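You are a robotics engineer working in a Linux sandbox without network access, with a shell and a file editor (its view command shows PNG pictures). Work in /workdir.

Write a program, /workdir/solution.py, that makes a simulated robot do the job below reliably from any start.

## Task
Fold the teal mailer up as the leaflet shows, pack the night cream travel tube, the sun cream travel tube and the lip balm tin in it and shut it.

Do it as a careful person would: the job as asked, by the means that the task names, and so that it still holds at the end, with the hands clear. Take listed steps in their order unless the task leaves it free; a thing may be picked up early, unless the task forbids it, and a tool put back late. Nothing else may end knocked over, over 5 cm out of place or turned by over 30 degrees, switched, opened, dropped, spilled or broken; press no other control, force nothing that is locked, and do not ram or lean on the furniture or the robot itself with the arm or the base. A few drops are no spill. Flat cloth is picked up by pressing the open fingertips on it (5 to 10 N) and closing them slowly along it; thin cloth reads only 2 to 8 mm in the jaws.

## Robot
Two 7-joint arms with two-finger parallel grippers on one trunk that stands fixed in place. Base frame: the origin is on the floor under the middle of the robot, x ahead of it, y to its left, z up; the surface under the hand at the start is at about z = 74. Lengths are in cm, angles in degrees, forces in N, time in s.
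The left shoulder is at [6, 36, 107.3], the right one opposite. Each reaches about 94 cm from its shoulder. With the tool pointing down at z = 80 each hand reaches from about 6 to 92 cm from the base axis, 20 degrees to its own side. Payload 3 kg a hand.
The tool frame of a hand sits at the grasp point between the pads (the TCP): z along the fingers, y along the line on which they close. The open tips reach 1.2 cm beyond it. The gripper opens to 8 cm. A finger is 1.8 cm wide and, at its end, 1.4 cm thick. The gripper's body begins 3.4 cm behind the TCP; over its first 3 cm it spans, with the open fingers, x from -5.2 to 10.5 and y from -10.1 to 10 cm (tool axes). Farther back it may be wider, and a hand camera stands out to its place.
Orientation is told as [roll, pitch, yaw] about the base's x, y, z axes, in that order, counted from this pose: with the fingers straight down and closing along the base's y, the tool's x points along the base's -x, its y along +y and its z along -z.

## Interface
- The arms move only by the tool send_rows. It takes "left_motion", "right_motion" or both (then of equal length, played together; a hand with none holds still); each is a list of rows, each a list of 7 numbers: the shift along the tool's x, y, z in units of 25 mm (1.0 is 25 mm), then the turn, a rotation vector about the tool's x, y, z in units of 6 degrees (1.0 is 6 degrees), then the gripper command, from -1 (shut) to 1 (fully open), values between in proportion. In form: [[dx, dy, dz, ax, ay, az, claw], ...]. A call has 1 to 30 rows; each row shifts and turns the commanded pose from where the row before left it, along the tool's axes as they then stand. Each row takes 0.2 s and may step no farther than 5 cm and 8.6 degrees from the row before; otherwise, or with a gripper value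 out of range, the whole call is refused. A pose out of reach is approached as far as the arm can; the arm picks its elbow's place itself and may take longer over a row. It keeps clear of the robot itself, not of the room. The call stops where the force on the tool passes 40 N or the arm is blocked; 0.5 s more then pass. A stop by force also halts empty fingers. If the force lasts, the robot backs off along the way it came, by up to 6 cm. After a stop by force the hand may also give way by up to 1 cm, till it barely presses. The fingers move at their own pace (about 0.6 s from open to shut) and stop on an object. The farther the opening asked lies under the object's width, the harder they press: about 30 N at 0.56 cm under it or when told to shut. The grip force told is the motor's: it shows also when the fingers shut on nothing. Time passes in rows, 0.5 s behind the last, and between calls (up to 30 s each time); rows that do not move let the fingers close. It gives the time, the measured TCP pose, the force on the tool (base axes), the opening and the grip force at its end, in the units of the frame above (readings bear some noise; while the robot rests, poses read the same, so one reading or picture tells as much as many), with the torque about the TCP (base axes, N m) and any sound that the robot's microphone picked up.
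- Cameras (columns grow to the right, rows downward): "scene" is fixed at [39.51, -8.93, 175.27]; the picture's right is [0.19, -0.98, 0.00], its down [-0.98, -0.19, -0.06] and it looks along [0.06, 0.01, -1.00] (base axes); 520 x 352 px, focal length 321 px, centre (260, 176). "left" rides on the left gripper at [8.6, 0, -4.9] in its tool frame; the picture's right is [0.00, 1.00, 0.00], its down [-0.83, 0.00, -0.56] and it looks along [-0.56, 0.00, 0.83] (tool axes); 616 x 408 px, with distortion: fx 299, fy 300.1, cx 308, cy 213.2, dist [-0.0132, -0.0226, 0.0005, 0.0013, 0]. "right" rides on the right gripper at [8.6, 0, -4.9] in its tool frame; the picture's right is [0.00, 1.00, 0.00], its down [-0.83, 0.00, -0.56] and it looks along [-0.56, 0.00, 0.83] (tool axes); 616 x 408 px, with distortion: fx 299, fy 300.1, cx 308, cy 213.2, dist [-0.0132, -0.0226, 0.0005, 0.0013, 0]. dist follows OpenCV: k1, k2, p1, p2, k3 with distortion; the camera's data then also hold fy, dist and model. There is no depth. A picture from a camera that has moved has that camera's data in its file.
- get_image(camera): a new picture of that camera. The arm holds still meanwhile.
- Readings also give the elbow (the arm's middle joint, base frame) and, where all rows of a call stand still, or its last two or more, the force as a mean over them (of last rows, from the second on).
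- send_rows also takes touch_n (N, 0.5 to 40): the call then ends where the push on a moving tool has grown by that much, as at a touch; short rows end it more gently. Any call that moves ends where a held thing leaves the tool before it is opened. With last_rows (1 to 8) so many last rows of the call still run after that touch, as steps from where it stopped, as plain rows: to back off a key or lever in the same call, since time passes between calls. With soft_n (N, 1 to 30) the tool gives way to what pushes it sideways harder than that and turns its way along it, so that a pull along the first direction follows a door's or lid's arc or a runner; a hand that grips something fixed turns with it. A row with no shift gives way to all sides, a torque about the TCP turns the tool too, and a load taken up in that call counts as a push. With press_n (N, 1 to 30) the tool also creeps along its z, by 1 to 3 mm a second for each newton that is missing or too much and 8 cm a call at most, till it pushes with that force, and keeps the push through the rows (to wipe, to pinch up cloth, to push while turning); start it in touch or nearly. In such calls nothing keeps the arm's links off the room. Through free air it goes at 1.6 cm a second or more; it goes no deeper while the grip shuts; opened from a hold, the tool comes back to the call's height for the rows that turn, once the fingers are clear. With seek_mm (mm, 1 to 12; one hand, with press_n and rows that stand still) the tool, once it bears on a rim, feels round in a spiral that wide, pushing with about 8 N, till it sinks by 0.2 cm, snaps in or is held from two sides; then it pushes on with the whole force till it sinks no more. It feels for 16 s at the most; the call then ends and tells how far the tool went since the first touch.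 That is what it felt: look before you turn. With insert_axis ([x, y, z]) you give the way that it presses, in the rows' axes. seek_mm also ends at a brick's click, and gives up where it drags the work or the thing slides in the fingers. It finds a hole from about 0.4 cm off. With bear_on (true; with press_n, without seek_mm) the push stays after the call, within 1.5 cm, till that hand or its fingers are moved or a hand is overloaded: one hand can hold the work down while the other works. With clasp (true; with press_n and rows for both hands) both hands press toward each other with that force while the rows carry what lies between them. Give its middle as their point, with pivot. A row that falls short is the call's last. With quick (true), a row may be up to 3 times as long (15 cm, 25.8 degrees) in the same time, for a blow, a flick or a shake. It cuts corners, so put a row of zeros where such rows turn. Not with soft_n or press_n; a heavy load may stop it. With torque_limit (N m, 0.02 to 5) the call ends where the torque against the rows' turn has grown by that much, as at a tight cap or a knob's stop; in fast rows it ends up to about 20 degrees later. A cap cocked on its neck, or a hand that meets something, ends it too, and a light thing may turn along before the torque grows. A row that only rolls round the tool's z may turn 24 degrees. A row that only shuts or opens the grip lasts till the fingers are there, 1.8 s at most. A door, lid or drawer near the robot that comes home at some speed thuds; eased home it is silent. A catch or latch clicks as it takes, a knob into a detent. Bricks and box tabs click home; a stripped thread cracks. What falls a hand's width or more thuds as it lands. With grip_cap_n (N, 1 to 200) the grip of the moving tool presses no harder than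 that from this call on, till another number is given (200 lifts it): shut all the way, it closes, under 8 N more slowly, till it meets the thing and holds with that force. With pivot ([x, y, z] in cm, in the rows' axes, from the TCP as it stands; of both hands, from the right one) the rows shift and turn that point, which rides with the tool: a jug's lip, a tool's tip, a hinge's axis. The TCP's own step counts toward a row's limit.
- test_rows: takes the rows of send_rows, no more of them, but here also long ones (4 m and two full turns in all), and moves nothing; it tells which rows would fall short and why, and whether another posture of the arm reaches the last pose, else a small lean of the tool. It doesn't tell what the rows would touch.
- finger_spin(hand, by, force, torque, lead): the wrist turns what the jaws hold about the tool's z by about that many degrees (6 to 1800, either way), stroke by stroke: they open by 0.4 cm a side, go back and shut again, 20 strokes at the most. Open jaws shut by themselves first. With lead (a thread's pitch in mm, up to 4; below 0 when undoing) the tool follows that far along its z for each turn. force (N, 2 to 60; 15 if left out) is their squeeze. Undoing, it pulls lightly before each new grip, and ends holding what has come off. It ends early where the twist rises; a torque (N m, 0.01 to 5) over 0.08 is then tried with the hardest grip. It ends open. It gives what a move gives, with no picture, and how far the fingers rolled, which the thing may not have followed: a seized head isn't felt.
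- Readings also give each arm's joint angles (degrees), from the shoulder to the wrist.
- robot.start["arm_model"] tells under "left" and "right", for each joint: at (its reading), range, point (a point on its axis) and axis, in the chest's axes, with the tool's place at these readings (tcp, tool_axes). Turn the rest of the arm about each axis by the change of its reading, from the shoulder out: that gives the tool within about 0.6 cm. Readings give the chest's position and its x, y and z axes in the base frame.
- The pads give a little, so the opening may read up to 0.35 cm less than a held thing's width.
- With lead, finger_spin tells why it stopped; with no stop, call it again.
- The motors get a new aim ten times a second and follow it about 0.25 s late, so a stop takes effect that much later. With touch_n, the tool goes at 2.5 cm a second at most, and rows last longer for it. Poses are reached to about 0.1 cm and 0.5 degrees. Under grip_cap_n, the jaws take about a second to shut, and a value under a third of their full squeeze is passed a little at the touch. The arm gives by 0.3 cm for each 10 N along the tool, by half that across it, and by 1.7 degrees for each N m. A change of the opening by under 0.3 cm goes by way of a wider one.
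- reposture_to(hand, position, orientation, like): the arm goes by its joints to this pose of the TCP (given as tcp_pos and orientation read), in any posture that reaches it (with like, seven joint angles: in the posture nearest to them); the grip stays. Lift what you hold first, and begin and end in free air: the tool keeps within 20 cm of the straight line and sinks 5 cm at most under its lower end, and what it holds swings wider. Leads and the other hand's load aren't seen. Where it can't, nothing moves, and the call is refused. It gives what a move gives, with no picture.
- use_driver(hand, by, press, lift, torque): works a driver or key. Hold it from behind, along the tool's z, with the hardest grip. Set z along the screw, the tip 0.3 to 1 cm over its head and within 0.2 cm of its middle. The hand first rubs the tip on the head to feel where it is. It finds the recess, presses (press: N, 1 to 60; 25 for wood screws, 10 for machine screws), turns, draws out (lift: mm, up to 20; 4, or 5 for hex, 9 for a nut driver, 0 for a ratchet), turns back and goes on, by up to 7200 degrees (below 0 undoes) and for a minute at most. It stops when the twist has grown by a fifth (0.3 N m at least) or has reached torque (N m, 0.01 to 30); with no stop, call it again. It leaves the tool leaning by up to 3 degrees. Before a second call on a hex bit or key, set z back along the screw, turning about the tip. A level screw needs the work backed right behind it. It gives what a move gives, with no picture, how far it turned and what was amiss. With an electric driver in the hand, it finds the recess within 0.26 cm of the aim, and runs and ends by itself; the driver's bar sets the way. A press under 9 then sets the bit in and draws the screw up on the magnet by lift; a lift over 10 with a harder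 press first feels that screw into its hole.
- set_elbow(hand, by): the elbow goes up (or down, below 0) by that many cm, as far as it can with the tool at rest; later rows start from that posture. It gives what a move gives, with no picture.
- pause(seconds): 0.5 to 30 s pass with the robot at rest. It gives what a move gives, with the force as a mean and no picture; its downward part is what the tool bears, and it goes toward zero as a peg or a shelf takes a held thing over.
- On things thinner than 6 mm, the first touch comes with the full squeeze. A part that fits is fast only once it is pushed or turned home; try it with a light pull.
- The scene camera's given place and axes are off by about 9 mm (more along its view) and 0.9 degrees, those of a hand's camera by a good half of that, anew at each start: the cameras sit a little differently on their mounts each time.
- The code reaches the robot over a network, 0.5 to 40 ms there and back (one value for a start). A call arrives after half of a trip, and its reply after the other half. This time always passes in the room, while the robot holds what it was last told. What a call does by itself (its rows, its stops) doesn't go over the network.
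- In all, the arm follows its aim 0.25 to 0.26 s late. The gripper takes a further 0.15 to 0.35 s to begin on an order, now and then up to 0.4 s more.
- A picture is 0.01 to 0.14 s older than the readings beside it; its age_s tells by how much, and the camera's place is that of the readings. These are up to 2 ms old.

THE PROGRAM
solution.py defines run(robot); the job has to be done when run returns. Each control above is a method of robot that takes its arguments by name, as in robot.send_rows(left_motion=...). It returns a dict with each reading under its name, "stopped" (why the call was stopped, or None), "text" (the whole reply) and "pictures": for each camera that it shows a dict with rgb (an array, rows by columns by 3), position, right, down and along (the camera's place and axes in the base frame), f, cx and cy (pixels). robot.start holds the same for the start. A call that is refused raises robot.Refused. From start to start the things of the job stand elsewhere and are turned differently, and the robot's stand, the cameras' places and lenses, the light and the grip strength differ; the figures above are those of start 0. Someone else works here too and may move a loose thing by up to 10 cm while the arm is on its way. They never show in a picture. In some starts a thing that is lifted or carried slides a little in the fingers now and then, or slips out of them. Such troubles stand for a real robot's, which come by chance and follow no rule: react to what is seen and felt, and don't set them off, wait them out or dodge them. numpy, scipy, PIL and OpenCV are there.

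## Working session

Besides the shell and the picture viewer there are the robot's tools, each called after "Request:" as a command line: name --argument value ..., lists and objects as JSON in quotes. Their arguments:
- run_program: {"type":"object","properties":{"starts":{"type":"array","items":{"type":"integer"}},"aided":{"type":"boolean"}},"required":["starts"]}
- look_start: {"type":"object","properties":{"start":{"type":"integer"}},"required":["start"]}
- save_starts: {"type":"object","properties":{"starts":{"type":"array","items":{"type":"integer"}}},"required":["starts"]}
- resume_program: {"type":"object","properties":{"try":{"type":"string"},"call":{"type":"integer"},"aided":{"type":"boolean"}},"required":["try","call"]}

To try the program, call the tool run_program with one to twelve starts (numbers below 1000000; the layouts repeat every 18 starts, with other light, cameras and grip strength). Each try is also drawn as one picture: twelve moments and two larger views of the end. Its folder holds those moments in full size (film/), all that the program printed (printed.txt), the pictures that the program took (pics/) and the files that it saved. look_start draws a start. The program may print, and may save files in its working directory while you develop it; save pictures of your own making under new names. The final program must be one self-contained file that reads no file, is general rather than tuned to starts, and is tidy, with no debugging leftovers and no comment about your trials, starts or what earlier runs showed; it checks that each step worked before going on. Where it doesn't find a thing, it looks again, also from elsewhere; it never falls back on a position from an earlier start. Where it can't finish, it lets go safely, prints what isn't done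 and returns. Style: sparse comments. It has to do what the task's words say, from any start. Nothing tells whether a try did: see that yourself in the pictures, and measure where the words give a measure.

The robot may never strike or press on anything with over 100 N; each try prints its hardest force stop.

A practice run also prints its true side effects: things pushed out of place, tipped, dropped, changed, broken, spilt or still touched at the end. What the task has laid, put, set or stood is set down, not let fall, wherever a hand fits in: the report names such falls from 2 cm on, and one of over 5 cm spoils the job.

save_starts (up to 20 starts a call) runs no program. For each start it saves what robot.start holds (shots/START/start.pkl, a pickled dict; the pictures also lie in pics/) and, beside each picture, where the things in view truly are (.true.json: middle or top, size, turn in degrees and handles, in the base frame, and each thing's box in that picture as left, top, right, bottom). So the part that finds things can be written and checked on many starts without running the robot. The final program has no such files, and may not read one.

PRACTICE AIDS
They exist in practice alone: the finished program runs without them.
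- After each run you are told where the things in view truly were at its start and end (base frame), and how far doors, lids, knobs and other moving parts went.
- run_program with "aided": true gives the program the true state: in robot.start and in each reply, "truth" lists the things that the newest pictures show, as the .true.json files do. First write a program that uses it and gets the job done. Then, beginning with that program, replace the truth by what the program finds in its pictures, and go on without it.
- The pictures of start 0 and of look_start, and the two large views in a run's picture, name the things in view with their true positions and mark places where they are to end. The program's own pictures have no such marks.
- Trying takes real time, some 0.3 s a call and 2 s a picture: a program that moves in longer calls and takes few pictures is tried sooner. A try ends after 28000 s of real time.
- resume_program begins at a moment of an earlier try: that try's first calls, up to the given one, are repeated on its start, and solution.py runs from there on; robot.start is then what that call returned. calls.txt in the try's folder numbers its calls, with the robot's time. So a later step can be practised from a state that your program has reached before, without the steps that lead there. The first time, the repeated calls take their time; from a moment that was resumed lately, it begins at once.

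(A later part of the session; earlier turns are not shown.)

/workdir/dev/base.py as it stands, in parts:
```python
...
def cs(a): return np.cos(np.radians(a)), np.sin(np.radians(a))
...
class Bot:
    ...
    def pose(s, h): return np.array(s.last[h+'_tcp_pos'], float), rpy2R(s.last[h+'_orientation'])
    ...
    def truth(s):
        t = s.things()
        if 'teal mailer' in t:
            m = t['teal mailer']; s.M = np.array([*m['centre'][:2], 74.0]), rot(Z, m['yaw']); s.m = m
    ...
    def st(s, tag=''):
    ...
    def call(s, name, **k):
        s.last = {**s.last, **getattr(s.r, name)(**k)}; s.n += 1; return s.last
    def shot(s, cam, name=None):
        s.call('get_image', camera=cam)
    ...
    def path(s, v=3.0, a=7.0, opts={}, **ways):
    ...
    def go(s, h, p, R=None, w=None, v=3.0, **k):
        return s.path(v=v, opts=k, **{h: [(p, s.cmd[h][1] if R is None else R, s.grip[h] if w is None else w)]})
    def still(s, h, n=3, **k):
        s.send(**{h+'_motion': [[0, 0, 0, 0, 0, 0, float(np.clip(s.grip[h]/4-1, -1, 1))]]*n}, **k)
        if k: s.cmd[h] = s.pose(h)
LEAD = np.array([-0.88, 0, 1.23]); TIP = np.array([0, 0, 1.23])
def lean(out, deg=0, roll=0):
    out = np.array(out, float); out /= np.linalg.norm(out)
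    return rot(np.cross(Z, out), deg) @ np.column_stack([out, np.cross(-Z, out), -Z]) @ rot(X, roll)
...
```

```bash
cd /workdir; ls runs/007_start12; for r in 007 011; do echo == $r; cut -c1-210 runs/${r}_start12/log.txt | head -24; done; sed -n '/^def run/,$p' runs/011_start12/solution.py 2>/dev/null | head -40
```

```text
calls.txt
film
film.png
log.txt
pics
printed.txt
solution.py
== 007
[0]  t=0.0 l:[-17.12  11.95  30.71] f[-0.1 -0.5 -0.6] w8.0 r:[ 18.93 -27.98  25.5 ] f[0.5 0.  0.4] w7.99 M[55.5, -6.1, 74.1],-40,0 
[1] above t=5.0 l:[0.08 3.65 1.89] f[-0.7  0.1  0.5] w7.0 r:[ -0.   -13.55   2.05] f[-1.1 -0.3 -0.1] w4.0 M[55.5, -6.1, 74.1],-40,0 
[2] press t=7.1 l:[0.23 3.69 1.5 ] f[-2.   1.1 14.5] w7.01 r:[ -0.01 -13.56   2.06] f[ 0.5  0.2 -0.1] w4.0 M[55.6, -6.2, 74.1],-40,0 
[3] low t=8.4 l:[0.23 3.69 1.5 ] f[-2.1  0.7 13.8] w7.01 r:[  0.05 -12.62   1.33] f[-0.4 -0.3 -0.4] w4.0 M[55.6, -6.2, 74.1],-40,0 
[4] touch edge t=11.2 l:[0.23 3.69 1.5 ] f[-2.5  0.8 14.3] w7.01 r:[ -0.08 -12.09   1.27] f[ 0.1 -0.7 -0.2] w4.0 M[55.6, -6.2, 74.1],-40,0  STOP:stopped in row 12 (right hand): the force on the tool changed by 
[5] 0 t=11.9 l:[0.23 3.69 1.5 ] f[-1.6  1.1 13.4] w7.01 r:[ -0.05 -12.06   1.27] f[-0.9 -3.1  0.5] w3.98 M[55.6, -6.2, 74.1],-40,0 
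[7] 30 t=14.8 l:[0.24 3.7  1.5 ] f[-2.4  1.1 13.2] w7.04 r:[  0.08 -11.14   4.07] f[ 0.6 -0.3  0.4] w3.98 M[55.6, -6.2, 74.1],-40,0 F=1
[8] 45 t=16.6 l:[0.24 3.7  1.5 ] f[-2.5  0.2 14.8] w7.04 r:[  0.01 -10.3    5.25] f[0.  0.3 0.1] w3.98 M[55.6, -6.2, 74.1],-40,0 F=1
[10] 60 t=18.3 l:[0.24 3.7  1.5 ] f[-3.1  1.2 13.7] w7.04 r:[ 0.1  -9.29  6.12] f[ 0.4 -0.6 -0.4] w3.98 M[55.6, -6.2, 74.1],-40,0 F=1
[11] released t=19.2 l:[0.24 3.7  1.5 ] f[-0.7  1.  15.7] w7.04 r:[  0.02 -13.25   5.98] f[ 0.1 -0.2 -0.9] w3.98 M[55.6, -6.2, 74.1],-40,0 F=1
[13] at 75 t=21.5 l:[0.2  3.81 1.55] f[-0.2  1.2  0.1] w6.98 r:[ -0.07 -11.86   1.38] f[-0.5  0.6  0. ] w3.98 M[56.1, -5.5, 74.1],-41,0 
[14] released t=22.6 l:[0.22 3.76 1.53] f[ 0.9  0.1 -0.3] w6.98 r:[  0.07 -13.09   3.24] f[ 0.7  0.1 -1. ] w3.98 M[56.1, -5.5, 74.1],-41,0 
[15] 5 s t=28.1 l:[0.24 3.75 1.53] f[-0.5 -0.4  0.5] w6.98 r:[  0.08 -13.07   3.23] f[ 0.3 -0.7 -0.7] w3.98 M[56.1, -5.5, 74.1],-41,0 
[17] at 90 t=31.2 l:[0.24 3.75 1.54] f[-0.1  0.4 -0.5] w6.98 r:[-0.03 -6.83  3.32] f[-0.2 -0.1  0.1] w3.98 M[56.4, -5.2, 74.1],-40,0 
[18] released t=33.2 l:[0.24 3.76 1.53] f[-0.4 -0.2  0.1] w6.98 r:[ -0.01 -13.02   3.31] f[-0.1  0.2  0. ] w3.98 M[56.4, -5.2, 74.1],-40,0 
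[19] 5 s t=38.7 l:[0.24 3.74 1.53] f[-0.9 -1.   0. ] w6.98 r:[  0.01 -13.03   3.32] f[-0.1 -1.1  0.3] w3.98 M[56.4, -5.2, 74.1],-40,0 
[21] at 110 t=42.8 l:[0.22 4.27 1.54] f[ 1.1 10.5 -1.5] w6.97 r:[ 0.03 -5.95  4.69] f[ -2.1 -11.5   3.1] w3.98 M[56.5, -5.2, 74.1],-40,0 
[22] released t=44.9 l:[0.22 3.76 1.53] f[-0.3 -0.4 -0.1] w6.98 r:[ -0.02 -13.16   4.7 ] f[ 0.2  0.1 -0.4] w3.98 M[56.5, -5.2, 74.2],-40,0 
[23] 5 s t=50.4 l:[0.22 3.75 1.53] f[-0.3 -0.6  0.4] w6.98 r:[ -0.02 -13.18   4.67] f[ 0.2  0.2 -0.7] w3.98 M[56.5, -5.2, 74.1],-40,0 
[25] at 130 t=54.1 l:[0.24 4.23 1.55] f[ 0.1 10.3 -0.3] w6.98 r:[ 0.06 -5.98  4.76] f[ -0.  -10.1   0.5] w3.98 M[56.8, -4.8, 74.1],-40,0 
[26] released t=56.3 l:[0.24 3.75 1.53] f[ 0.7  0.9 -0.2] w6.98 r:[  0.01 -12.83   4.69] f[-0.8 -0.5  0.3] w3.98 M[56.8, -4.9, 74.1],-40,0 
[27] 5 s t=61.8 l:[0.24 3.75 1.52] f[ 0.4 -0.5 -0.3] w6.98 r:[ -0.01 -12.79   4.68] f[-0.3  0.5 -0.3] w3.98 M[56.8, -4.9, 74.1],-40,0 
[29] at 150 t=65.3 l:[0.2  4.29 1.54] f[-1.8 10.4  0.6] w6.98 r:[ 0.04 -6.01  3.76] f[  0.7 -10.6   2.5] w3.98 M[56.9, -4.8, 74.1],-40,0 
[30] released t=67.2 l:[0.22 3.74 1.53] f[-0.2  0.1  0.7] w6.98 r:[  0.08 -12.69   3.65] f[ 0.   0.6 -0.1] w3.98 M[56.8, -4.9, 74.1],-40,0 
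== 011
[0]  t=8.4 l:[0.07 3.7  1.52] f[-3.2  1.1 14.1] w7.04 r:[ -0.11 -12.6    1.32] f[-0.8 -0.  -0.2] w4.0 M[55.6, -6.2, 74.1],-40,0 
[2] pressed t=11.5 l:[0.09 3.75 1.52] f[-3.6  1.4 16.9] w7.04 r:[ -0.04 -11.99   1.39] f[ 1.5 -8.5  1.1] w6.02 M[55.6, -6.2, 74.1],-40,0 
[3] handed t=13.9 l:[0.14 3.91 1.49] f[-2.2  3.6 14.9] w7.03 r:[ -0.19 -11.84   1.78] f[-0.8 -6.5 -1.9] w6.03 M[55.8, -6.1, 74.2],-40,0 F=7
[5] 24 t=15.8 l:[0.15 3.95 1.61] f[-1.5  4.  15.5] w7.03 r:[ -0.11 -11.62   2.62] f[ 0.6 -6.3 -1.2] w6.0 M[55.8, -6.0, 74.4],-40,2 F=13 B=2
[7] a30 t=17.2 l:[0.16 3.97 1.66] f[ 0.2  5.7 14.8] w7.03 r:[ -0.05 -11.49   3.15] f[-1.4 -9.1 -2.3] w6.0 M[55.8, -6.0, 74.5],-40,3 F=15 B=3
[8] a35 t=18.5 l:[0.16 4.   1.69] f[ 0.4  6.6 14.8] w7.03 r:[  0.03 -11.33   3.58] f[-1.5 -8.7 -2.6] w6.0 M[55.9, -6.0, 74.5],-40,4 F=18 B=4
[9] a40 t=20.0 l:[0.16 4.   1.63] f[ 0.4  5.9 14.5] w7.01 r:[  0.01 -11.06   3.96] f[-0.2 -8.2 -1.2] w6.0 M[55.9, -6.0, 74.4],-40,3 F=26 B=3
[10] y t=22.7 l:[0.13 4.06 1.52] f[ 0.3  7.1 14.4] w7.0 r:[  0.09 -10.13   4.34] f[  2.  -12.3   4.9] w6.0 M[56.0, -5.8, 74.1],-40,0 F=41
[11] y t=24.8 l:[0.16 4.07 1.52] f[-2.   6.8 14.7] w7.0 r:[ 0.05 -9.67  4.37] f[ -0.4 -15.7   9. ] w6.0 M[56.3, -5.5, 74.1],-40,0 F=43
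[12] y t=26.9 l:[0.2  4.06 1.52] f[ 0.   6.7 14.5] w7.04 r:[ 0.06 -8.93  4.4 ] f[ -0.2 -12.    8.1] w6.0 M[56.5, -5.3, 74.1],-40,0 F=49
[13] y t=29.0 l:[0.19 4.06 1.52] f[ 0.5  6.1 14.3] w7.04 r:[ 0.07 -8.41  4.28] f[-0.3 -7.7  5.6] w6.0 M[56.5, -5.3, 74.1],-40,0 F=56
[14] y t=31.1 l:[0.19 4.06 1.52] f[-0.3  7.4 14.5] w7.04 r:[ 0.08 -7.77  4.5 ] f[-1.  -9.4  9.2] w6.0 M[56.5, -5.3, 74.1],-40,0 F=64
[15] y t=33.3 l:[0.19 4.06 1.52] f[ 0.8  6.5 14.6] w7.04 r:[ 0.06 -7.26  4.7 ] f[-2.2 -9.4 15.7] w6.0 M[56.5, -5.3, 74.1],-40,0 F=70
[16] y t=35.4 l:[0.19 4.06 1.52] f[ 0.1  6.4 13.8] w7.04 r:[ 0.06 -6.61  4.92] f[-4.  -7.9 17. ] w6.0 M[56.5, -5.3, 74.1],-40,0 F=77
[18] y t=37.5 l:[0.2  4.06 1.52] f[-0.1  7.3 13.2] w7.04 r:[ 0.06 -7.15  4.74] f[-1.6 -7.2 12.8] w6.0 M[56.5, -5.3, 74.1],-40,0 F=71
[19] y t=39.6 l:[0.2  4.06 1.52] f[-1.3  7.5 14.7] w7.04 r:[ 0.07 -7.67  4.52] f[-0.2 -7.4  8.3] w6.0 M[56.5, -5.3, 74.1],-40,0 F=65
[20] y t=41.7 l:[0.2  4.06 1.52] f[-1.1  6.5 14.6] w7.04 r:[ 0.03 -8.26  4.23] f[ 1.4 -2.3  0.4] w5.98 M[56.5, -5.3, 74.1],-40,0 F=58
[21] y t=43.8 l:[0.21 4.05 1.5 ] f[-0.5  6.  14.7] w7.04 r:[ 0.   -8.67  4.28] f[-0.3 -1.3 -0.7] w6.0 M[56.5, -5.3, 74.1],-40,0 F=53
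[22] y t=46.5 l:[0.21 4.01 1.5 ] f[-0.7  5.5 15.3] w7.04 r:[-0.05 -9.63  4.15] f[0.9 0.3 0.4] w6.0 M[56.5, -5.3, 74.1],-40,0 F=40
[23] y t=49.0 l:[0.21 4.   1.5 ] f[ 0.2  5.2 14.7] w7.04 r:[ -0.   -10.67   4.13] f[-0.9  0.8  1. ] w6.0 M[56.5, -5.4, 74.1],-40,0 F=40
[24] y t=52.8 l:[0.21 3.99 1.5 ] f[-0.3  4.9 14.8] w7.04 r:[  0.05 -12.6    4.15] f[0.4 0.8 0.4] w6.0 M[56.5, -5.4, 74.1],-40,0 F=40
[25] 10 s t=63.3 l:[0.21 3.96 1.52] f[-0.9  4.8 15.1] w7.04 r:[  0.05 -12.6    4.15] f[0.4 0.  0.6] w6.0 M[56.4, -5.4, 74.1],-40,0 F=40
def run(robot):
    b = Bot(robot); b.st()
    b.grip={'left':7,'right':6}
    h='right'; R=b.ori(90); M=b.M[1]
    
    L=5.45
    F=lambda: b.things()['teal mailer front wall']['now']
    def O(yaw,roll): return M@rot(Z,yaw)@rot(Y,-roll)@M.T@R
    A=np.array([-0.9,-3.7,1.2]); B=np.array([-0.9,3.7,1.2])
    b.go(h,b.W([0,-12.4,1.36]),O(1.5,0),v=0.2)
    o=dict(press_n=8, insert_axis=[-1,0,0])
    b.still(h,6,**o); b.st('pressed')
    p0,Rr=b.cmd[h]; c0=p0+Rr@A
    def P(a,yaw,roll,pt,c0):
        Ra=O(yaw,roll); return c0+M@[0,L*(1-cs(a)[0]),L*cs(a)[1]]-Ra@pt,Ra
    ws=[P(a,1.5,np.degrees(np.arcsin(L*cs(a)[1]/7.4))*0.85,A,c0) for a in (2,4,6,8,10)]
    ws+=[P(10,y,6.2,A,c0+M@[0,-max(0,-y)*0.13,0]) for y in (0.5,-0.5,-1.5,-2.5)]
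    b.path(opts=o,right=ws); b.st('handed'); b.shot(h)
    if F()<4: return
    p0,Rr=b.cmd[h]; c1=p0+Rr@B-M@[0,L*(1-cs(10)[0]),L*cs(10)[1]]
    o=dict(press_n=6, insert_axis=[-1,0,0])
    b.path(opts=o,right=[P(a,-2.5,6.2*(20-a)/10,B,c1) for a in (12,14,16,18,20)]+[P(22,-1,0,B,c1),P(24,0,0,B,c1)]); b.st('24'); b.shot(h)
    if F()<10: return
    for a in (30,35,40):
        b.path(opts=o,right=[P(a,0,0,B,c1)],v=0.2); b.st('a%d'%a)
    z=b.cmd[h][0][2]-74
    for y in (-10,-9.5,-9,-8.5,-8,-7.5,-7):
        b.path(v=0.2,right=[(b.W([0,y,z]),R)]*6); b.st('y')
    b.shot(h)
    for y in (-7.5,-8,-8.5,-9,-10,-11,-13):
        b.path(v=0.2,right=[(b.W([0,y,z]),R)]*6); b.st('y')
    b.call('pause',seconds=10); b.st('10 s'); b.shot(h)
```

```bash
cd /workdir; sed -i "s/\['now'\]:.0f}\" for k/['now']:.{getattr(s,'dec',0)}f}\" for k/" dev/base.py; cat > dev/t.py <<'E'
def run(robot):
    b = Bot(robot); b.show=['left','right']; b.dec=1; h='left'; out=Y
    b.shot('scene'); b.truth()
    P=lambda u,z: out*u+Z*z
    for N,dz in((5,.1),(8,.1)):
        b.path(**{h:[b.at(P(27.6,3),lean(out),w=0),b.at(P(27.6,.35),lean(out))]})
        b.still(h,7,press_n=4); z0=b.loc(h)[2]; b.st('table %.2f'%z0)
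        b.go(h,b.cmd[h][0]+[0,0,.17]); b.st('up %.2f'%b.loc(h)[2])
        o=dict(press_n=N,insert_axis=[-1,0,0])
        b.still(h,10,**o); b.st('edge %s'%b.loc(h))
        b.call('pause',seconds=2); b.st('pause')
        for i in range(4):
            b.path(v=dz,opts=o,**{h:[(b.cmd[h][0]+[0,0,.3],b.cmd[h][1])]}); b.st('lift %s'%b.loc(h))
        b.go(h,b.cmd[h][0]+[0,2,1])
E
cat dev/base.py dev/t.py > solution.py
```

```text
(no output)
```

Request:
resume_program --try "015_start15" --call 9 --aided true

```text
start 15: the program ran to its end; ended at 48 s after 21 calls; force stops 0; side effects: gift box front is still touched; picture: runs/017_start15/film.png
truly, at the start (base frame, cm): teal mailer middle [57.1, -15.5, 74.1], turned 0.0 degrees; night cream travel tube middle [54.8, 29.0, 74.8], turned -119.0 degrees; teal mailer inside top [57.0, -15.1, 74.3], turned 0.0 degrees; sun cream travel tube middle [58.4, -36.7, 74.8], turned -87.0 degrees; lip balm tin middle [77.8, -37.0, 74.9], turned -126.0 degrees; teal mailer tuck flap middle [56.9, 9.1, 74.1], turned to -0.0 degrees (shut 90.0, open 0.0); teal mailer lid middle [56.9, 1.2, 74.1], turned to -0.0 degrees (shut 90.0, open 0.0); teal mailer left lid wing middle [46.7, 1.2, 74.1], turned to 0.0 degrees (shut 90.0, open 0.0); teal mailer front wall middle [57.1, -23.8, 74.1], turned to 0.0 degrees (shut 90.0, open 0.0); teal mailer left front ear middle [45.6, -23.8, 74.1], turned to -0.0 degrees (shut 90.0, open 0.0); teal mailer right lid wing middle [67.1, 1.4, 74.1], turned to 0.0 degrees (shut 90.0, open 0.0); teal mailer back wall middle [57.0, -7.0, 74.1], turned to -0.0 degrees (shut 90.0, open 0.0); teal mailer left back ear middle [45.5, -7.3, 74.1], turned to 0.0 degrees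 (shut 90.0, open 0.0); teal mailer right front ear middle [68.6, -23.6, 74.1], turned to -0.0 degrees (shut 90.0, open 0.0); teal mailer left outer wall middle [45.0, -15.6, 74.1], turned to -0.0 degrees (shut 90.0, open 0.0); teal mailer left wall top middle [41.9, -15.6, 74.1], turned to -0.0 degrees (shut 90.0, open 0.0)
truly, at the end (base frame, cm): teal mailer middle [57.1, -15.7, 74.2], turned 0.0 degrees; night cream travel tube middle [54.8, 29.0, 74.8], turned -119.0 degrees; teal mailer inside top [57.1, -15.3, 74.3], turned 0.0 degrees; sun cream travel tube middle [52.0, -50.1, 74.8], turned -88.0 degrees; lip balm tin middle [77.8, -37.0, 74.9], turned -126.0 degrees; teal mailer front wall middle [57.2, -24.1, 74.1], turned to 0.0 degrees (shut 90.0, open 0.0); teal mailer tuck flap middle [57.0, 8.8, 74.2], turned to -0.0 degrees (shut 90.0, open 0.0); teal mailer right front ear middle [68.7, -23.9, 74.2], turned to 0.0 degrees (shut 90.0, open 0.0); teal mailer left front ear middle [45.7, -24.1, 74.2], turned to 0.0 degrees (shut 90.0, open 0.0); teal mailer lid middle [57.0, 0.9, 74.2], turned to 0.2 degrees (shut 90.0, open 0.0); teal mailer right outer wall middle [69.2, -15.7, 74.2], turned to 0.0 degrees (shut 90.0, open 0.0); teal mailer left outer wall middle [45.0, -15.8, 74.2], turned to 0.0 degrees (shut 90.0, open 0.0); teal mailer right lid wing middle [67.2, 1.1, 74.2], turned to -0.0 degrees (shut 90.0, open 0.0); teal mailer back wall middle [57.1, -7.3, 74.2], turned to -0.1 degrees (shut 90.0, open 0.0); teal mailer left lid wing middle [46.8, 0.9, 74.2], turned to -0.0 degrees (shut 90.0, open 0.0); teal mailer right wall top middle [72.3, -15.6, 74.2], turned to -0.0 degrees (shut 90.0, open 0.0)
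truly, parts that move: teal mailer tuck flap turns from 90 (shut) to 0 (open) degrees: -0 at the start, -0 to -0 on the way, -0 at the end; teal mailer lid turns from 90 (shut) to 0 (open) degrees: -0 at the start, -0 to 2 on the way, 0.2 at the end; teal mailer left lid wing turns from 90 (shut) to 0 (open) degrees: 0 at the start, 0 to 0 on the way, -0 at the end; teal mailer front wall turns from 90 (shut) to 0 (open) degrees: 0 at the start, 0 to 0.3 on the way, 0 at the end; teal mailer left front ear turns from 90 (shut) to 0 (open) degrees: -0 at the start, -0 to -0 on the way, 0 at the end; teal mailer right lid wing turns from 90 (shut) to 0 (open) degrees: 0 at the start, 0 to 0 on the way, -0 at the end; teal mailer back wall turns from 90 (shut) to 0 (open) degrees: -0 at the start, -0.1 to 1.5 on the way, -0.1 at the end; teal mailer left back ear turns from 90 (shut) to 0 (open) degrees: 0 at the start, 0 to 0 on the way, 0 at the end
```

```bash
cd /workdir; dev/l 250
```

```text
/workdir/runs/017_start15/
[3] table 0.00 t=22.7 l:[-0.07 28.51  1.23] f[-1.7  0.6  4.7] w0.0 r:[ 0.21 -8.15  1.78] f[-4.1  0.2 12.7] w7.99 M[57.1, -15.5, 74.1],0,0 
[4] up 0.01 t=23.4 l:[-0.09 28.51  1.24] f[-0.5  0.3  0.2] w0.0 r:[ 0.21 -8.15  1.78] f[-3.7  0.  13.4] w7.99 M[57.1, -15.5, 74.1],0,0 
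[5] edge [-0.02 27.    0.02] t=26.0 l:[-0.01 27.88  1.25] f[0.8 4.  1. ] w0.0 r:[ 0.23 -8.2   1.78] f[-1.8 -0.6 14.4] w7.99 M[57.1, -15.5, 74.2],0,0 
[6] pause t=28.5 l:[-0.01 27.88  1.25] f[1.1 3.9 0.4] w0.0 r:[ 0.23 -8.2   1.78] f[-2.7 -1.6 14.9] w7.99 M[57.1, -15.5, 74.2],0,0 
[7] lift [-0.03 26.99  0.21] t=29.6 l:[-0.02 27.87  1.44] f[ 0.8  5.1 -0.5] w0.0 r:[ 0.24 -8.2   1.78] f[-2.5  0.  14.8] w7.99 M[57.1, -15.5, 74.2],0,0 
[8] lift [-0.04 26.98  0.51] t=30.8 l:[-0.03 27.85  1.74] f[ 0.3  7.4 -0.5] w0.0 r:[ 0.24 -8.21  1.77] f[-1.6 -0.3 14.8] w7.99 M[57.1, -15.5, 74.2],0,0 B=0.7 L=0.8
[9] lift [-0.01 26.95  0.78] t=31.9 l:[ 0.   27.82  2.01] f[ 0.4  3.3 -0.3] w0.0 r:[ 0.24 -8.23  1.77] f[-1.9 -1.7 14.5] w7.99 M[57.1, -15.5, 74.2],0,0 B=1.1 L=1.1
[10] lift [-0.03 26.92  1.11] t=33.0 l:[-0.02 27.79  2.34] f[-0.4  5.9 -0.3] w0.0 r:[ 0.25 -8.25  1.77] f[-1.8 -2.1 13.9] w7.99 M[57.1, -15.6, 74.2],0,0 B=1.4 L=1.5
[13] table 0.01 t=36.6 l:[ 0.05 28.11  1.24] f[0.1 1.1 4.8] w0.0 r:[ 0.25 -8.25  1.77] f[-0.7 -2.  14.2] w7.99 M[57.1, -15.6, 74.2],0,0 
[14] up 0.01 t=37.4 l:[-0.03 28.11  1.24] f[-0.3 -0.9  0.8] w0.0 r:[ 0.25 -8.25  1.77] f[-1.7 -1.  14.3] w7.99 M[57.1, -15.6, 74.2],0,0 
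[15] edge [ 0.07 26.82  0.06] t=39.9 l:[ 0.07 27.7   1.29] f[-0.5  9.3  1. ] w0.0 r:[ 0.25 -8.34  1.78] f[-1.7 -3.4 14.1] w7.99 M[57.1, -15.7, 74.2],0,0 
[16] pause t=42.4 l:[ 0.07 27.69  1.29] f[0.5 9.4 2.1] w0.0 r:[ 0.25 -8.35  1.78] f[-0.8 -3.1 13.2] w7.99 M[57.1, -15.7, 74.2],0,0 
[17] lift [ 0.07 26.77  0.37] t=43.6 l:[ 0.07 27.65  1.6 ] f[-0.5  6.7 -0.3] w0.0 r:[ 0.26 -8.37  1.78] f[-1.7 -3.6 13.3] w7.99 M[57.1, -15.7, 74.2],0,0 L=0.6
[18] lift [ 0.05 26.77  0.64] t=44.7 l:[ 0.05 27.65  1.87] f[-1.2  7.5 -0.8] w0.0 r:[ 0.26 -8.38  1.78] f[-0.6 -3.2 13.6] w7.99 M[57.1, -15.7, 74.2],0,0 B=0.8 L=1.0
[19] lift [ 0.05 26.73  0.87] t=45.8 l:[ 0.05 27.61  2.1 ] f[-0.7  8.3 -0.3] w0.0 r:[ 0.28 -8.41  1.78] f[-1.4 -2.8 13.3] w7.99 M[57.1, -15.7, 74.2],0,0 B=1.1 L=1.4
[20] lift [ 0.07 26.71  1.15] t=47.0 l:[ 0.08 27.59  2.38] f[-0.3  8.5  0.7] w0.0 r:[ 0.28 -8.42  1.78] f[-1.8 -4.1 14.4] w7.99 M[57.1, -15.8, 74.2],0,0 B=1.5 L=2.0
```

```bash
cd /workdir; cat > dev/t.py <<'E'
def arc(b,h,out,hinge,r,angs,leans,lat=0,v=1.5):
    out=np.array(out,float); side=np.cross(Z,out)*lat
    b.path(v=v,**{h:[b.at(out*(hinge+r*cs(a)[0])+side+Z*(.15+r*cs(a)[1]),lean(out,l)) for a,l in zip(angs,leans)]})
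def run(robot):
    b = Bot(robot); b.show=['left']; b.dec=1; h='left'; out=Y
    b.truth()
    o=dict(press_n=5,insert_axis=[-1,0,0])
    def oo(): return dict(press_n=5,insert_axis=[float(x) for x in b.pose(h)[1].T@b.M[1]@-out])
    for i in range(2):
        b.path(v=.15,opts=oo(),**{h:[(b.cmd[h][0]+[0,0,.5],b.cmd[h][1])]}); b.st('lift %s'%b.loc(h))
    for l in (10,20,30):
        p=b.loc(h); b.path(a=2.5,opts=oo(),**{h:[b.at(p,lean(out,l))]}); b.st('lean %s'%b.loc(h))
    A=LEAD+[0,1.3,0]
    for r in (-8,-16):
        p=b.loc(h,A); b.path(a=3,opts=oo(),**{h:[b.at(p,lean(out,30,r),A)]}); b.st('roll %s'%b.loc(h))
    for i in range(2):
        b.still(h,3,**oo()); b.st('creep %s'%b.loc(h))
    p=b.loc(h,LEAD-[0,1.3,0]); p[0]=0
    b.path(a=3,**{h:[b.at(p,lean(out,30))]}); b.st('level %s'%b.loc(h))
    for a0,a1 in((6,12),(12,20),(20,40),(40,60),(60,75)):
        A=np.linspace(a0,a1,6); arc(b,'left',Y,-5.65,31.0,A,[30]*6,v=2); b.st('arc %d'%a1)
    A=np.linspace(75,20,10); arc(b,'left',Y,-5.65,31.0,A,[30]*10,v=3); b.st('back')
    b.go('left',b.cmd['left'][0]+[0,6,0]); b.st('free')
    b.go('right',b.cmd['right'][0]+[0,-3,8]); b.shot('scene'); b.st('released')
E
cat dev/base.py dev/t.py > solution.py
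```

```text
(no output)
```

Request:
resume_program --try "017_start15" --call 19 --aided true

```text
start 15: the program ran to its end; ended at 64 s after 19 calls; force stops 1, the hardest at 40 N; side effects: none; picture: runs/018_start15/film.png
truly, at the start (base frame, cm): teal mailer middle [57.1, -15.5, 74.1], turned 0.0 degrees; night cream travel tube middle [54.8, 29.0, 74.8], turned -119.0 degrees; teal mailer inside top [57.0, -15.1, 74.3], turned 0.0 degrees; sun cream travel tube middle [58.4, -36.7, 74.8], turned -87.0 degrees; lip balm tin middle [77.8, -37.0, 74.9], turned -126.0 degrees; teal mailer tuck flap middle [56.9, 9.1, 74.1], turned to -0.0 degrees (shut 90.0, open 0.0); teal mailer lid middle [56.9, 1.2, 74.1], turned to -0.0 degrees (shut 90.0, open 0.0); teal mailer left lid wing middle [46.7, 1.2, 74.1], turned to 0.0 degrees (shut 90.0, open 0.0); teal mailer front wall middle [57.1, -23.8, 74.1], turned to 0.0 degrees (shut 90.0, open 0.0); teal mailer left front ear middle [45.6, -23.8, 74.1], turned to -0.0 degrees (shut 90.0, open 0.0); teal mailer right lid wing middle [67.1, 1.4, 74.1], turned to 0.0 degrees (shut 90.0, open 0.0); teal mailer back wall middle [57.0, -7.0, 74.1], turned to -0.0 degrees (shut 90.0, open 0.0); teal mailer left back ear middle [45.5, -7.3, 74.1], turned to 0.0 degrees (shut 90.0, open 0.0); teal mailer right front ear middle [68.6, -23.6, 74.1], turned to -0.0 degrees (shut 90.0, open 0.0); teal mailer left outer wall middle [45.0, -15.6, 74.1], turned to -0.0 degrees (shut 90.0, open 0.0); teal mailer left wall top middle [41.9, -15.6, 74.1], turned to -0.0 degrees (shut 90.0, open 0.0)
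truly, at the end (base frame, cm): teal mailer middle [57.2, -16.5, 74.1], turned 1.0 degrees; night cream travel tube middle [54.8, 29.0, 74.8], turned -119.0 degrees; teal mailer inside top [57.2, -16.1, 74.3], turned 1.0 degrees; lip balm tin middle [77.8, -37.0, 74.9], turned -126.0 degrees; teal mailer front wall middle [57.3, -24.9, 74.2], turned to 0.0 degrees (shut 90.0, open 0.0); teal mailer tuck flap middle [57.0, 8.0, 74.2], turned to 0.3 degrees (shut 90.0, open 0.0); teal mailer right front ear middle [68.8, -24.7, 74.2], turned to 0.1 degrees (shut 90.0, open 0.0); teal mailer left front ear middle [45.8, -24.9, 74.2], turned to 0.1 degrees (shut 90.0, open 0.0); teal mailer right outer wall middle [69.3, -16.4, 74.2], turned to 0.1 degrees (shut 90.0, open 0.0); teal mailer lid middle [57.1, 0.1, 74.2], turned to -0.1 degrees (shut 90.0, open 0.0); teal mailer left outer wall middle [45.1, -16.6, 74.2], turned to 0.1 degrees (shut 90.0, open 0.0); teal mailer right wall top middle [72.4, -16.4, 74.2], turned to -0.0 degrees (shut 90.0, open 0.0); teal mailer left wall top middle [42.0, -16.6, 74.2], turned to -0.0 degrees (shut 90.0, open 0.0); teal mailer right lid wing middle [67.3, 0.4, 74.2], turned to -0.0 degrees (shut 90.0, open 0.0); teal mailer left lid wing middle [46.9, 0.2, 74.2], turned to -0.0 degrees (shut 90.0, open 0.0); teal mailer back wall middle [57.2, -8.1, 74.2], turned to 0.1 degrees (shut 90.0, open 0.0)
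truly, parts that move: teal mailer tuck flap turns from 90 (shut) to 0 (open) degrees: -0 at the start, -0 to 0.4 on the way, 0.3 at the end; teal mailer lid turns from 90 (shut) to 0 (open) degrees: -0 at the start, -0.2 to 4.1 on the way, -0.1 at the end; teal mailer left lid wing turns from 90 (shut) to 0 (open) degrees: 0 at the start, 0 to 0 on the way, -0 at the end; teal mailer front wall turns from 90 (shut) to 0 (open) degrees: 0 at the start, 0 to 0.7 on the way, 0 at the end; teal mailer left front ear turns from 90 (shut) to 0 (open) degrees: -0 at the start, -0 to 0.1 on the way, 0.1 at the end; teal mailer right lid wing turns from 90 (shut) to 0 (open) degrees: 0 at the start, 0 to 0 on the way, -0 at the end; teal mailer back wall turns from 90 (shut) to 0 (open) degrees: -0 at the start, -0.1 to 2.8 on the way, 0.1 at the end; teal mailer left back ear turns from 90 (shut) to 0 (open) degrees: 0 at the start, 0 to 0 on the way, -0 at the end
```

```bash
cd /workdir; dev/l 250
```

```text
/workdir/runs/018_start15/
[1] lift [-0.04 26.87  1.63] t=34.4 l:[-0.03 27.75  2.86] f[ 1.2  4.6 -0.4] w0.02 M[57.1, -15.6, 74.2],1,0 B=2.1 L=2.1
[2] lift [-0.02 26.83  2.07] t=35.7 l:[-0.01 27.71  3.3 ] f[ 0.4  4.1 -0.2] w0.02 M[57.1, -15.6, 74.2],0,1 F=0.7 B=2.6 L=2.6
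[3] lean [ 0.01 26.74  2.1 ] t=37.2 l:[ 0.   27.82  3.16] f[0.2 6.3 0. ] w0.02 M[57.1, -15.7, 74.2],0,0 B=2.7 L=3.9
[4] lean [ 0.06 26.68  2.24] t=38.8 l:[ 0.07 27.93  3.09] f[0.2 5.7 1. ] w0.02 M[57.2, -15.7, 74.2],0,0 B=2.7 L=4.1
[5] lean [ 0.08 26.62  2.26] t=40.1 l:[ 0.07 28.    2.89] f[0.1 7.2 0.8] w0.02 M[57.2, -15.7, 74.2],0,0 B=2.8 L=4.1
[6] roll [ 0.05 26.68  2.09] t=41.2 l:[-0.11 28.05  2.7 ] f[0.1 6.2 0.2] w0.02 M[57.2, -15.7, 74.2],0,0 B=2.4 L=3.4
[7] roll [ 0.03 26.71  1.94] t=42.4 l:[-0.31 28.07  2.52] f[-0.9  6.2  1. ] w0.02 M[57.2, -15.8, 74.2],0,0 B=1.9 L=2.9
[8] creep [ 0.03 26.77  1.85] t=43.5 l:[-0.3  28.13  2.43] f[-0.9  4.4 -0.4] w0.02 M[57.2, -15.8, 74.2],0,0 B=1.8 L=2.7
[9] creep [ 0.04 26.75  1.9 ] t=44.6 l:[-0.3  28.11  2.48] f[0.2 5.2 0.6] w0.02 M[57.2, -15.8, 74.2],0,0 B=1.9 L=2.7
[10] level [ 0.02 26.66  1.61] t=46.4 l:[ 0.02 28.04  2.24] f[0.  6.9 0.3] w0.02 M[57.2, -15.8, 74.2],0,0 B=1.8 L=2.6
[11] arc 12 t=47.9 l:[ 0.16 26.64  5.12] f[-0.5 -0.5  0.6] w0.02 M[57.2, -16.5, 74.2],0,0  STOP:stopped in row 5 (right hand): the force on the tool passed its limit at 40 N (the readings are from after the stop); the commanded pose is now the measur
[12] arc 20 t=49.8 l:[ 0.05 24.92 11.33] f[ 0.3  0.6 -0.3] w0.02 M[57.2, -16.5, 74.2],0,0 
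[13] arc 40 t=52.5 l:[ 0.09 19.58 20.62] f[ 0.3  0.9 -1.1] w0.02 M[57.2, -16.5, 74.2],0,0 
[14] arc 60 t=55.3 l:[-0.03 11.27 27.56] f[-0.6 -0.3  0.2] w0.02 M[57.2, -16.5, 74.2],0,0 
[15] arc 75 t=57.0 l:[ 0.11  3.84 30.61] f[-0.1  0.5 -0.7] w0.02 M[57.2, -16.5, 74.2],0,0 
[16] back t=61.4 l:[-0.1  24.91 11.26] f[ 0.  -0.9 -0.9] w0.02 M[57.2, -16.5, 74.2],0,0 
[17] free t=62.3 l:[-0.08 30.9  11.33] f[-0.2 -0.3 -0.6] w0.02 M[57.2, -16.5, 74.1],1,0 
[19] released t=63.6 l:[-0.11 30.89 11.35] f[-0.1 -0.4 -0.1] w0.02 M[57.2, -16.5, 74.1],1,0 
```

```bash
cd /workdir; cat > dev/t.py <<'E'
def run(robot):
    b = Bot(robot); b.show=['left']; b.dec=1; h='left'; out=Y
    b.shot('scene'); b.truth()
    def test(tag,p,R,d,n=5,pt=TIP,w=0):
        b.path(**{h:[b.at(np.array(p)+[0,0,3],R,pt,w),b.at(np.array(p)+[0,0,.35],R,pt)]})
        b.still(h,7,press_n=n,insert_axis=[float(x) for x in R.T@-Z]); b.st(tag)
        for i in range(2):
            b.go(h,b.cmd[h][0]+np.array(d),v=.2); b.st(' slid')
        b.go(h,b.cmd[h][0]+[0,0,3])
    test('table',[12,28,0],lean(Y),[0,-1,0])
    test('card',[0,20,.3],lean(Y),[0,-1,0])
    test('card edge',[0,20,.3],lean(Y,25),[0,-1,0],pt=[.88,0,1.23])
    b.go('right',b.cmd['right'][0]+[0,-6,10])
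    test('free',[0,0,.3],lean(Y),[0,1,0]); test('free 12',[0,0,.3],lean(Y),[0,1,0],12)
    test('free lid',[0,16,.3],lean(Y),[0,1,0],8)
    test('free edge',[0,0,.3],lean(Y,25),[0,1,0],8,pt=[.88,0,1.23])
    test('free open',[0,0,.3],lean(Y),[0,1,0],8,w=8)
E
cat dev/base.py dev/t.py > solution.py
```

```text
(no output)
```

Request:
resume_program --try "015_start15" --call 9 --aided true

```text
start 15: the program ran to its end; ended at 81 s after 42 calls; force stops 2, the hardest at 40 N; side effects: none; picture: runs/019_start15/film.png
truly, at the start (base frame, cm): teal mailer middle [57.1, -15.5, 74.1], turned 0.0 degrees; night cream travel tube middle [54.8, 29.0, 74.8], turned -119.0 degrees; teal mailer inside top [57.0, -15.1, 74.3], turned 0.0 degrees; sun cream travel tube middle [58.4, -36.7, 74.8], turned -87.0 degrees; lip balm tin middle [77.8, -37.0, 74.9], turned -126.0 degrees; teal mailer tuck flap middle [56.9, 9.1, 74.1], turned to -0.0 degrees (shut 90.0, open 0.0); teal mailer lid middle [56.9, 1.2, 74.1], turned to -0.0 degrees (shut 90.0, open 0.0); teal mailer left lid wing middle [46.7, 1.2, 74.1], turned to 0.0 degrees (shut 90.0, open 0.0); teal mailer front wall middle [57.1, -23.8, 74.1], turned to 0.0 degrees (shut 90.0, open 0.0); teal mailer left front ear middle [45.6, -23.8, 74.1], turned to -0.0 degrees (shut 90.0, open 0.0); teal mailer right lid wing middle [67.1, 1.4, 74.1], turned to 0.0 degrees (shut 90.0, open 0.0); teal mailer back wall middle [57.0, -7.0, 74.1], turned to -0.0 degrees (shut 90.0, open 0.0); teal mailer left back ear middle [45.5, -7.3, 74.1], turned to 0.0 degrees (shut 90.0, open 0.0); teal mailer right front ear middle [68.6, -23.6, 74.1], turned to -0.0 degrees (shut 90.0, open 0.0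); teal mailer left outer wall middle [45.0, -15.6, 74.1], turned to -0.0 degrees (shut 90.0, open 0.0); teal mailer left wall top middle [41.9, -15.6, 74.1], turned to -0.0 degrees (shut 90.0, open 0.0)
truly, at the end (base frame, cm): teal mailer middle [57.7, -10.0, 74.2], turned 0.0 degrees; night cream travel tube middle [54.8, 29.0, 74.8], turned -119.0 degrees; teal mailer inside top [57.7, -9.6, 74.3], turned 0.0 degrees; lip balm tin middle [77.8, -37.0, 74.9], turned -126.0 degrees; teal mailer front wall middle [57.6, -18.3, 74.2], turned to 0.1 degrees (shut 90.0, open 0.0); teal mailer back wall middle [57.7, -1.5, 74.2], turned to 0.0 degrees (shut 90.0, open 0.0); teal mailer left front ear middle [46.2, -18.2, 74.2], turned to 0.0 degrees (shut 90.0, open 0.0); teal mailer left outer wall middle [45.6, -9.9, 74.2], turned to 0.1 degrees (shut 90.0, open 0.0); teal mailer right front ear middle [69.1, -18.3, 74.2], turned to 0.1 degrees (shut 90.0, open 0.0); teal mailer right outer wall middle [69.8, -10.0, 74.2], turned to 0.0 degrees (shut 90.0, open 0.0); teal mailer left wall top middle [42.5, -9.9, 74.2], turned to -0.0 degrees (shut 90.0, open 0.0); teal mailer left back ear middle [46.2, -1.7, 74.2], turned to 0.4 degrees (shut 90.0, open 0.0); teal mailer right wall top middle [72.9, -10.0, 74.2], turned to -0.0 degrees (shut 90.0, open 0.0); teal mailer right back ear middle [69.2, -1.7, 74.2], turned to 0.2 degrees (shut 90.0, open 0.0); teal mailer left inner wall middle [39.4, -9.9, 74.2], turned to -0.0 degrees (shut 90.0, open 0.0); teal mailer right inner wall middle [75.9, -10.0, 74.2], turned to -0.0 degrees (shut 90.0, open 0.0)
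truly, parts that move: teal mailer tuck flap turns from 90 (shut) to 0 (open) degrees: -0 at the start, -0 to 0.1 on the way, 0.1 at the end; teal mailer lid turns from 90 (shut) to 0 (open) degrees: -0 at the start, -0 to -0 on the way, 0 at the end; teal mailer left lid wing turns from 90 (shut) to 0 (open) degrees: 0 at the start, 0 to 0.6 on the way, 0.6 at the end; teal mailer front wall turns from 90 (shut) to 0 (open) degrees: 0 at the start, 0 to 0.1 on the way, 0.1 at the end; teal mailer left front ear turns from 90 (shut) to 0 (open) degrees: -0 at the start, -0 to -0 on the way, 0 at the end; teal mailer right lid wing turns from 90 (shut) to 0 (open) degrees: 0 at the start, 0 to 0.5 on the way, 0.5 at the end; teal mailer back wall turns from 90 (shut) to 0 (open) degrees: -0 at the start, -0 to -0 on the way, 0 at the end; teal mailer left back ear turns from 90 (shut) to 0 (open) degrees: 0 at the start, 0 to 0.4 on the way, 0.4 at the end
```

```bash
cd /workdir; dev/l 150
```

```text
/workdir/runs/019_start15/
[3] table t=23.2 l:[11.83 28.02  1.23] f[-2.1  0.4  4.4] w0.0 M[57.1, -15.5, 74.1],0,0 
[4]  slid t=24.8 l:[11.76 27.03  1.23] f[-1.5  3.8  5.4] w0.0 M[57.1, -15.5, 74.1],0,0 
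[5]  slid t=25.9 l:[11.81 26.51  1.25] f[-0.4  0.5  0.2] w0.66 M[57.1, -15.5, 74.1],0,0  STOP:stopped in row 4 (left hand): the force on the tool pass
[8] card t=30.3 l:[ 0.15 20.04  1.53] f[-2.2  0.9  4.1] w0.01 M[57.1, -15.4, 74.1],1,0 
[9]  slid t=31.8 l:[ 0.21 19.07  1.52] f[1.  4.1 4.9] w0.01 M[57.2, -15.8, 74.2],0,0 
[10]  slid t=33.4 l:[ 0.14 18.11  1.52] f[1. 5. 6.] w0.01 M[57.2, -16.1, 74.2],0,0 
[13] card edge t=37.9 l:[-0.09 19.73  1.77] f[-1.3  0.3  4.6] w0.01 M[57.2, -16.1, 74.2],0,0 
[14]  slid t=39.4 l:[-0.04 18.9   1.81] f[-1.8  4.2  5.4] w0.02 M[57.2, -16.3, 74.1],0,0 
[15]  slid t=41.0 l:[-0.07 17.87  1.78] f[-0.5  4.7  6.8] w0.01 M[57.2, -16.5, 74.2],0,0 
[19] free t=47.0 l:[ 0.04 -0.03  1.52] f[0.1 0.1 4.8] w0.01 M[57.3, -16.4, 74.1],0,0 
[20]  slid t=48.6 l:[-0.05  0.9   1.52] f[-0.2 -2.8  6.2] w0.01 M[57.3, -16.0, 74.1],0,0 
[21]  slid t=50.1 l:[-0.02  1.86  1.52] f[-0.9 -2.1  8.4] w0.01 M[57.3, -15.5, 74.1],0,0 
[24] free 12 t=54.1 l:[-0.06  0.03  1.51] f[-0.9  2.2 11. ] w0.01 M[57.4, -15.5, 74.1],0,0 
[25]  slid t=55.7 l:[-0.15  0.77  1.51] f[-1.8 -2.9  9.6] w0.01 M[57.3, -15.0, 74.1],0,0 
[26]  slid t=57.2 l:[-0.13  1.83  1.52] f[-0.6 -4.6  9.8] w0.01 M[57.4, -14.3, 74.1],0,0 
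[29] free lid t=61.6 l:[-0.06 15.94  1.52] f[-1.3  2.1  8.8] w0.01 M[57.4, -14.2, 74.2],0,0 lw=0.6
[30]  slid t=63.1 l:[-0.07 16.73  1.52] f[ 0.  -2.5  7.8] w0.01 M[57.4, -13.5, 74.2],0,0 lw=0.6
[31]  slid t=64.7 l:[-0.01 17.75  1.51] f[-1.  -1.5  4.8] w0.01 M[57.5, -12.6, 74.1],0,0 lw=0.6
[34] free edge t=69.6 l:[-0.13 -0.32  1.77] f[-2.7  2.4  8.2] w0.01 M[57.5, -12.6, 74.1],0,0 
[35]  slid t=71.2 l:[-0.14  0.57  1.79] f[ 0.3 -1.7  6.4] w0.01 M[57.5, -12.0, 74.1],0,0 
[36]  slid t=72.7 l:[-0.12  1.58  1.78] f[ 0.7 -2.5  7.2] w0.01 M[57.6, -11.2, 74.1],0,0 
[39] free open t=77.0 l:[0.09 0.03 1.51] f[-0.5  3.1  7. ] w7.97 M[57.7, -11.3, 74.1],0,0 
[40]  slid t=78.6 l:[0.04 0.78 1.51] f[-1.1 -3.   8.9] w7.97 M[57.7, -10.7, 74.1],0,0 
[41]  slid t=80.1 l:[-0.02  1.88  1.52] f[-0.8 -2.8  8. ] w7.97 M[57.7, -10.0, 74.1],0,0 
```

```bash
cd /workdir; grep -n STOP runs/019_start15/log.txt | cut -c100-700; cat runs/019_start15/printed.txt | head; cat > dev/lib.py <<'E'
def edge_lift(b,h,out,edge,hinge,N,top,lat=0,step=8,ln=25):
    out=np.array(out,float); side=np.cross(Z,out)*lat
    P=lambda u,z: out*u+side+Z*z
    b.path(**{h:[b.at(P(edge+.6,5),lean(out),w=0),b.at(P(edge+.6,.35),lean(out))]})
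    b.still(h,7,press_n=3)
    b.go(h,b.cmd[h][0]+[0,0,.17])
    ax=lambda a: [float(x) for x in b.pose(h)[1].T@b.M[1]@-(out*cs(a)[0]+Z*cs(a)[1])]
    b.still(h,10,press_n=N,insert_axis=ax(0)); b.st('edge %s'%b.loc(h))
    a=0; L=edge-hinge
    while a<top:
        da=min(step,top-a,np.degrees(max(1.0,L*np.radians(a))/L)); p0=b.loc(h); n=int(np.clip(L*np.radians(da)/.3,3,12))
        D=lambda t: L*(out*cs(t)[0]+Z*cs(t)[1])
        b.path(opts=dict(press_n=N,insert_axis=ax(a+da/2)),**{h:[b.at(p0+D(t)-D(a),lean(out,min(ln,t))) for t in a+da*np.arange(1,n+1)/n]})
        a+=da; b.st('lift %.0f %s'%(a,b.loc(h)))
    b.go(h,b.cmd[h][0]+b.M[1]@(out*cs(a)[0]+Z*cs(a)[1])*1.5,v=.5); b.cmd[h]=b.pose(h); b.st('let go')
def arc(b,h,out,hinge,r,angs,leans,lat=0,v=1.5):
    out=np.array(out,float); side=np.cross(Z,out)*lat
    leans=np.broadcast_to(leans,len(angs)); r=np.broadcast_to(r,len(angs))
    b.path(v=v,**{h:[b.at(out*(hinge+q*cs(a)[0]+.15*cs(a)[1])+side+Z*(.15+q*cs(a)[1]-.15*cs(a)[0]),lean(out,l)) for a,l,q in zip(angs,leans,r)]})
TRAIL=np.array([.88,0,1.23])
E
cat > dev/t.py <<'E'
def run(robot):
    b = Bot(robot); b.show=['right']; b.dec=0
    b.truth()
    b.hold('left',[0,-.5,.3],lean(Y,30),8,14,pt=TRAIL)
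    edge_lift(b,'right',-Y,11.1,5.65,9,55,step=10)
    b.go('right',b.at([0,-13,3],lean(-Y,30))[0],b.at([0,-13,3],lean(-Y,30))[1])
    b.go('left',b.cmd['left'][0]+[0,0,1]); b.cmd['left']=b.pose('left'); b.shot('scene'); b.truth()
    b.hold('left',[0,4.8,.3],lean(Y,32),8,14,pt=TRAIL)
    b.path(right=[b.at([0,-12.5,1.2],lean(-Y,30),w=4),b.at([0,-10.3,1.2],lean(-Y,30))]); b.st('under')
    for a0,a1 in((15,45),(45,90),(90,135),(135,150),(150,160),(160,170),(170,176)):
        A=np.linspace(a0,a1,6); arc(b,'right',-Y,5.65,np.interp(A,[15,60,130,170],[4.8,4.4,4.4,4.6]),A,np.interp(A,[130,170],[30,35]),v=.8); b.st('arc %d'%a1)
    A=np.linspace(176,60,12); arc(b,'right',-Y,5.65,4.4,A,30); b.st('back')
E
cat dev/base.py dev/lib.py dev/t.py > solution.py
```

```text
pped in row 4 (left hand): the force on the tool passed its limit at 40 N (the readings are from after the stop); the commanded pose is now the measured one
```

Request:
resume_program --try "015_start15" --call 7 --aided true

```text
start 15: the program ran to its end; ended at 59 s after 27 calls; force stops 2, the hardest at 40 N; side effects: gift box is still touched; picture: runs/020_start15/film.png
truly, at the start (base frame, cm): teal mailer middle [57.1, -15.5, 74.1], turned 0.0 degrees; night cream travel tube middle [54.8, 29.0, 74.8], turned -119.0 degrees; teal mailer inside top [57.0, -15.1, 74.3], turned 0.0 degrees; sun cream travel tube middle [58.4, -36.7, 74.8], turned -87.0 degrees; lip balm tin middle [77.8, -37.0, 74.9], turned -126.0 degrees; teal mailer tuck flap middle [56.9, 9.1, 74.1], turned to -0.0 degrees (shut 90.0, open 0.0); teal mailer lid middle [56.9, 1.2, 74.1], turned to -0.0 degrees (shut 90.0, open 0.0); teal mailer left lid wing middle [46.7, 1.2, 74.1], turned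 to 0.0 degrees (shut 90.0, open 0.0); teal mailer front wall middle [57.1, -23.8, 74.1], turned to 0.0 degrees (shut 90.0, open 0.0); teal mailer left front ear middle [45.6, -23.8, 74.1], turned to -0.0 degrees (shut 90.0, open 0.0); teal mailer right lid wing middle [67.1, 1.4, 74.1], turned to 0.0 degrees (shut 90.0, open 0.0); teal mailer back wall middle [57.0, -7.0, 74.1], turned to -0.0 degrees (shut 90.0, open 0.0); teal mailer left back ear middle [45.5, -7.3, 74.1], turned to 0.0 degrees (shut 90.0, open 0.0); teal mailer right front ear middle [68.6, -23.6, 74.1], turned to -0.0 degrees (shut 90.0, open 0.0); teal mailer left outer wall middle [45.0, -15.6, 74.1], turned to -0.0 degrees (shut 90.0, open 0.0); teal mailer left wall top middle [41.9, -15.6, 74.1], turned to -0.0 degrees (shut 90.0, open 0.0)
truly, at the end (base frame, cm): teal mailer middle [57.2, -9.0, 74.1], turned 1.0 degrees; night cream travel tube middle [54.8, 29.0, 74.8], turned -119.0 degrees; teal mailer inside top [57.2, -8.6, 74.3], turned 1.0 degrees; sun cream travel tube middle [52.0, -50.1, 74.8], turned -88.0 degrees; lip balm tin middle [77.8, -37.0, 74.9], turned -126.0 degrees; teal mailer front wall middle [57.3, -16.6, 76.0], turned to 44.2 degrees (shut 90.0, open 0.0); teal mailer back wall middle [57.0, -0.6, 74.1], turned to -0.0 degrees (shut 90.0, open 0.0); teal mailer right outer wall middle [69.3, -8.9, 74.2], turned to 0.0 degrees (shut 90.0, open 0.0); teal mailer left outer wall middle [45.1, -9.2, 74.2], turned to 0.0 degrees (shut 90.0, open 0.0); teal mailer right front ear middle [68.8, -16.4, 76.0], turned to 0.0 degrees (shut 90.0, open 0.0); teal mailer left front ear middle [45.8, -16.7, 76.0], turned to 0.0 degrees (shut 90.0, open 0.0); teal mailer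 right back ear middle [68.5, -0.6, 74.2], turned to 0.1 degrees (shut 90.0, open 0.0); teal mailer left back ear middle [45.6, -1.0, 74.2], turned to 0.3 degrees (shut 90.0, open 0.0); teal mailer right wall top middle [72.4, -8.8, 74.2], turned to -0.0 degrees (shut 90.0, open 0.0); teal mailer left wall top middle [42.0, -9.3, 74.2], turned to -0.0 degrees (shut 90.0, open 0.0); teal mailer lid middle [56.9, 7.6, 74.2], turned to 0.0 degrees (shut 90.0, open 0.0)
truly, parts that move: teal mailer tuck flap turns from 90 (shut) to 0 (open) degrees: -0 at the start, -0 to -0 on the way, -0 at the end; teal mailer lid turns from 90 (shut) to 0 (open) degrees: -0 at the start, -0 to 0.1 on the way, 0 at the end; teal mailer left lid wing turns from 90 (shut) to 0 (open) degrees: 0 at the start, 0 to 0 on the way, 0 at the end; teal mailer front wall turns from 90 (shut) to 0 (open) degrees: 0 at the start, 0 to 89.7 on the way, 44.2 at the end; teal mailer left front ear turns from 90 (shut) to 0 (open) degrees: -0 at the start, -0 to -0 on the way, 0 at the end; teal mailer right lid wing turns from 90 (shut) to 0 (open) degrees: 0 at the start, 0 to 0 on the way, -0 at the end; teal mailer back wall turns from 90 (shut) to 0 (open) degrees: -0 at the start, -0 to 5.1 on the way, -0 at the end; teal mailer left back ear turns from 90 (shut) to 0 (open) degrees: 0 at the start, 0 to 0.3 on the way, 0.3 at the end
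```

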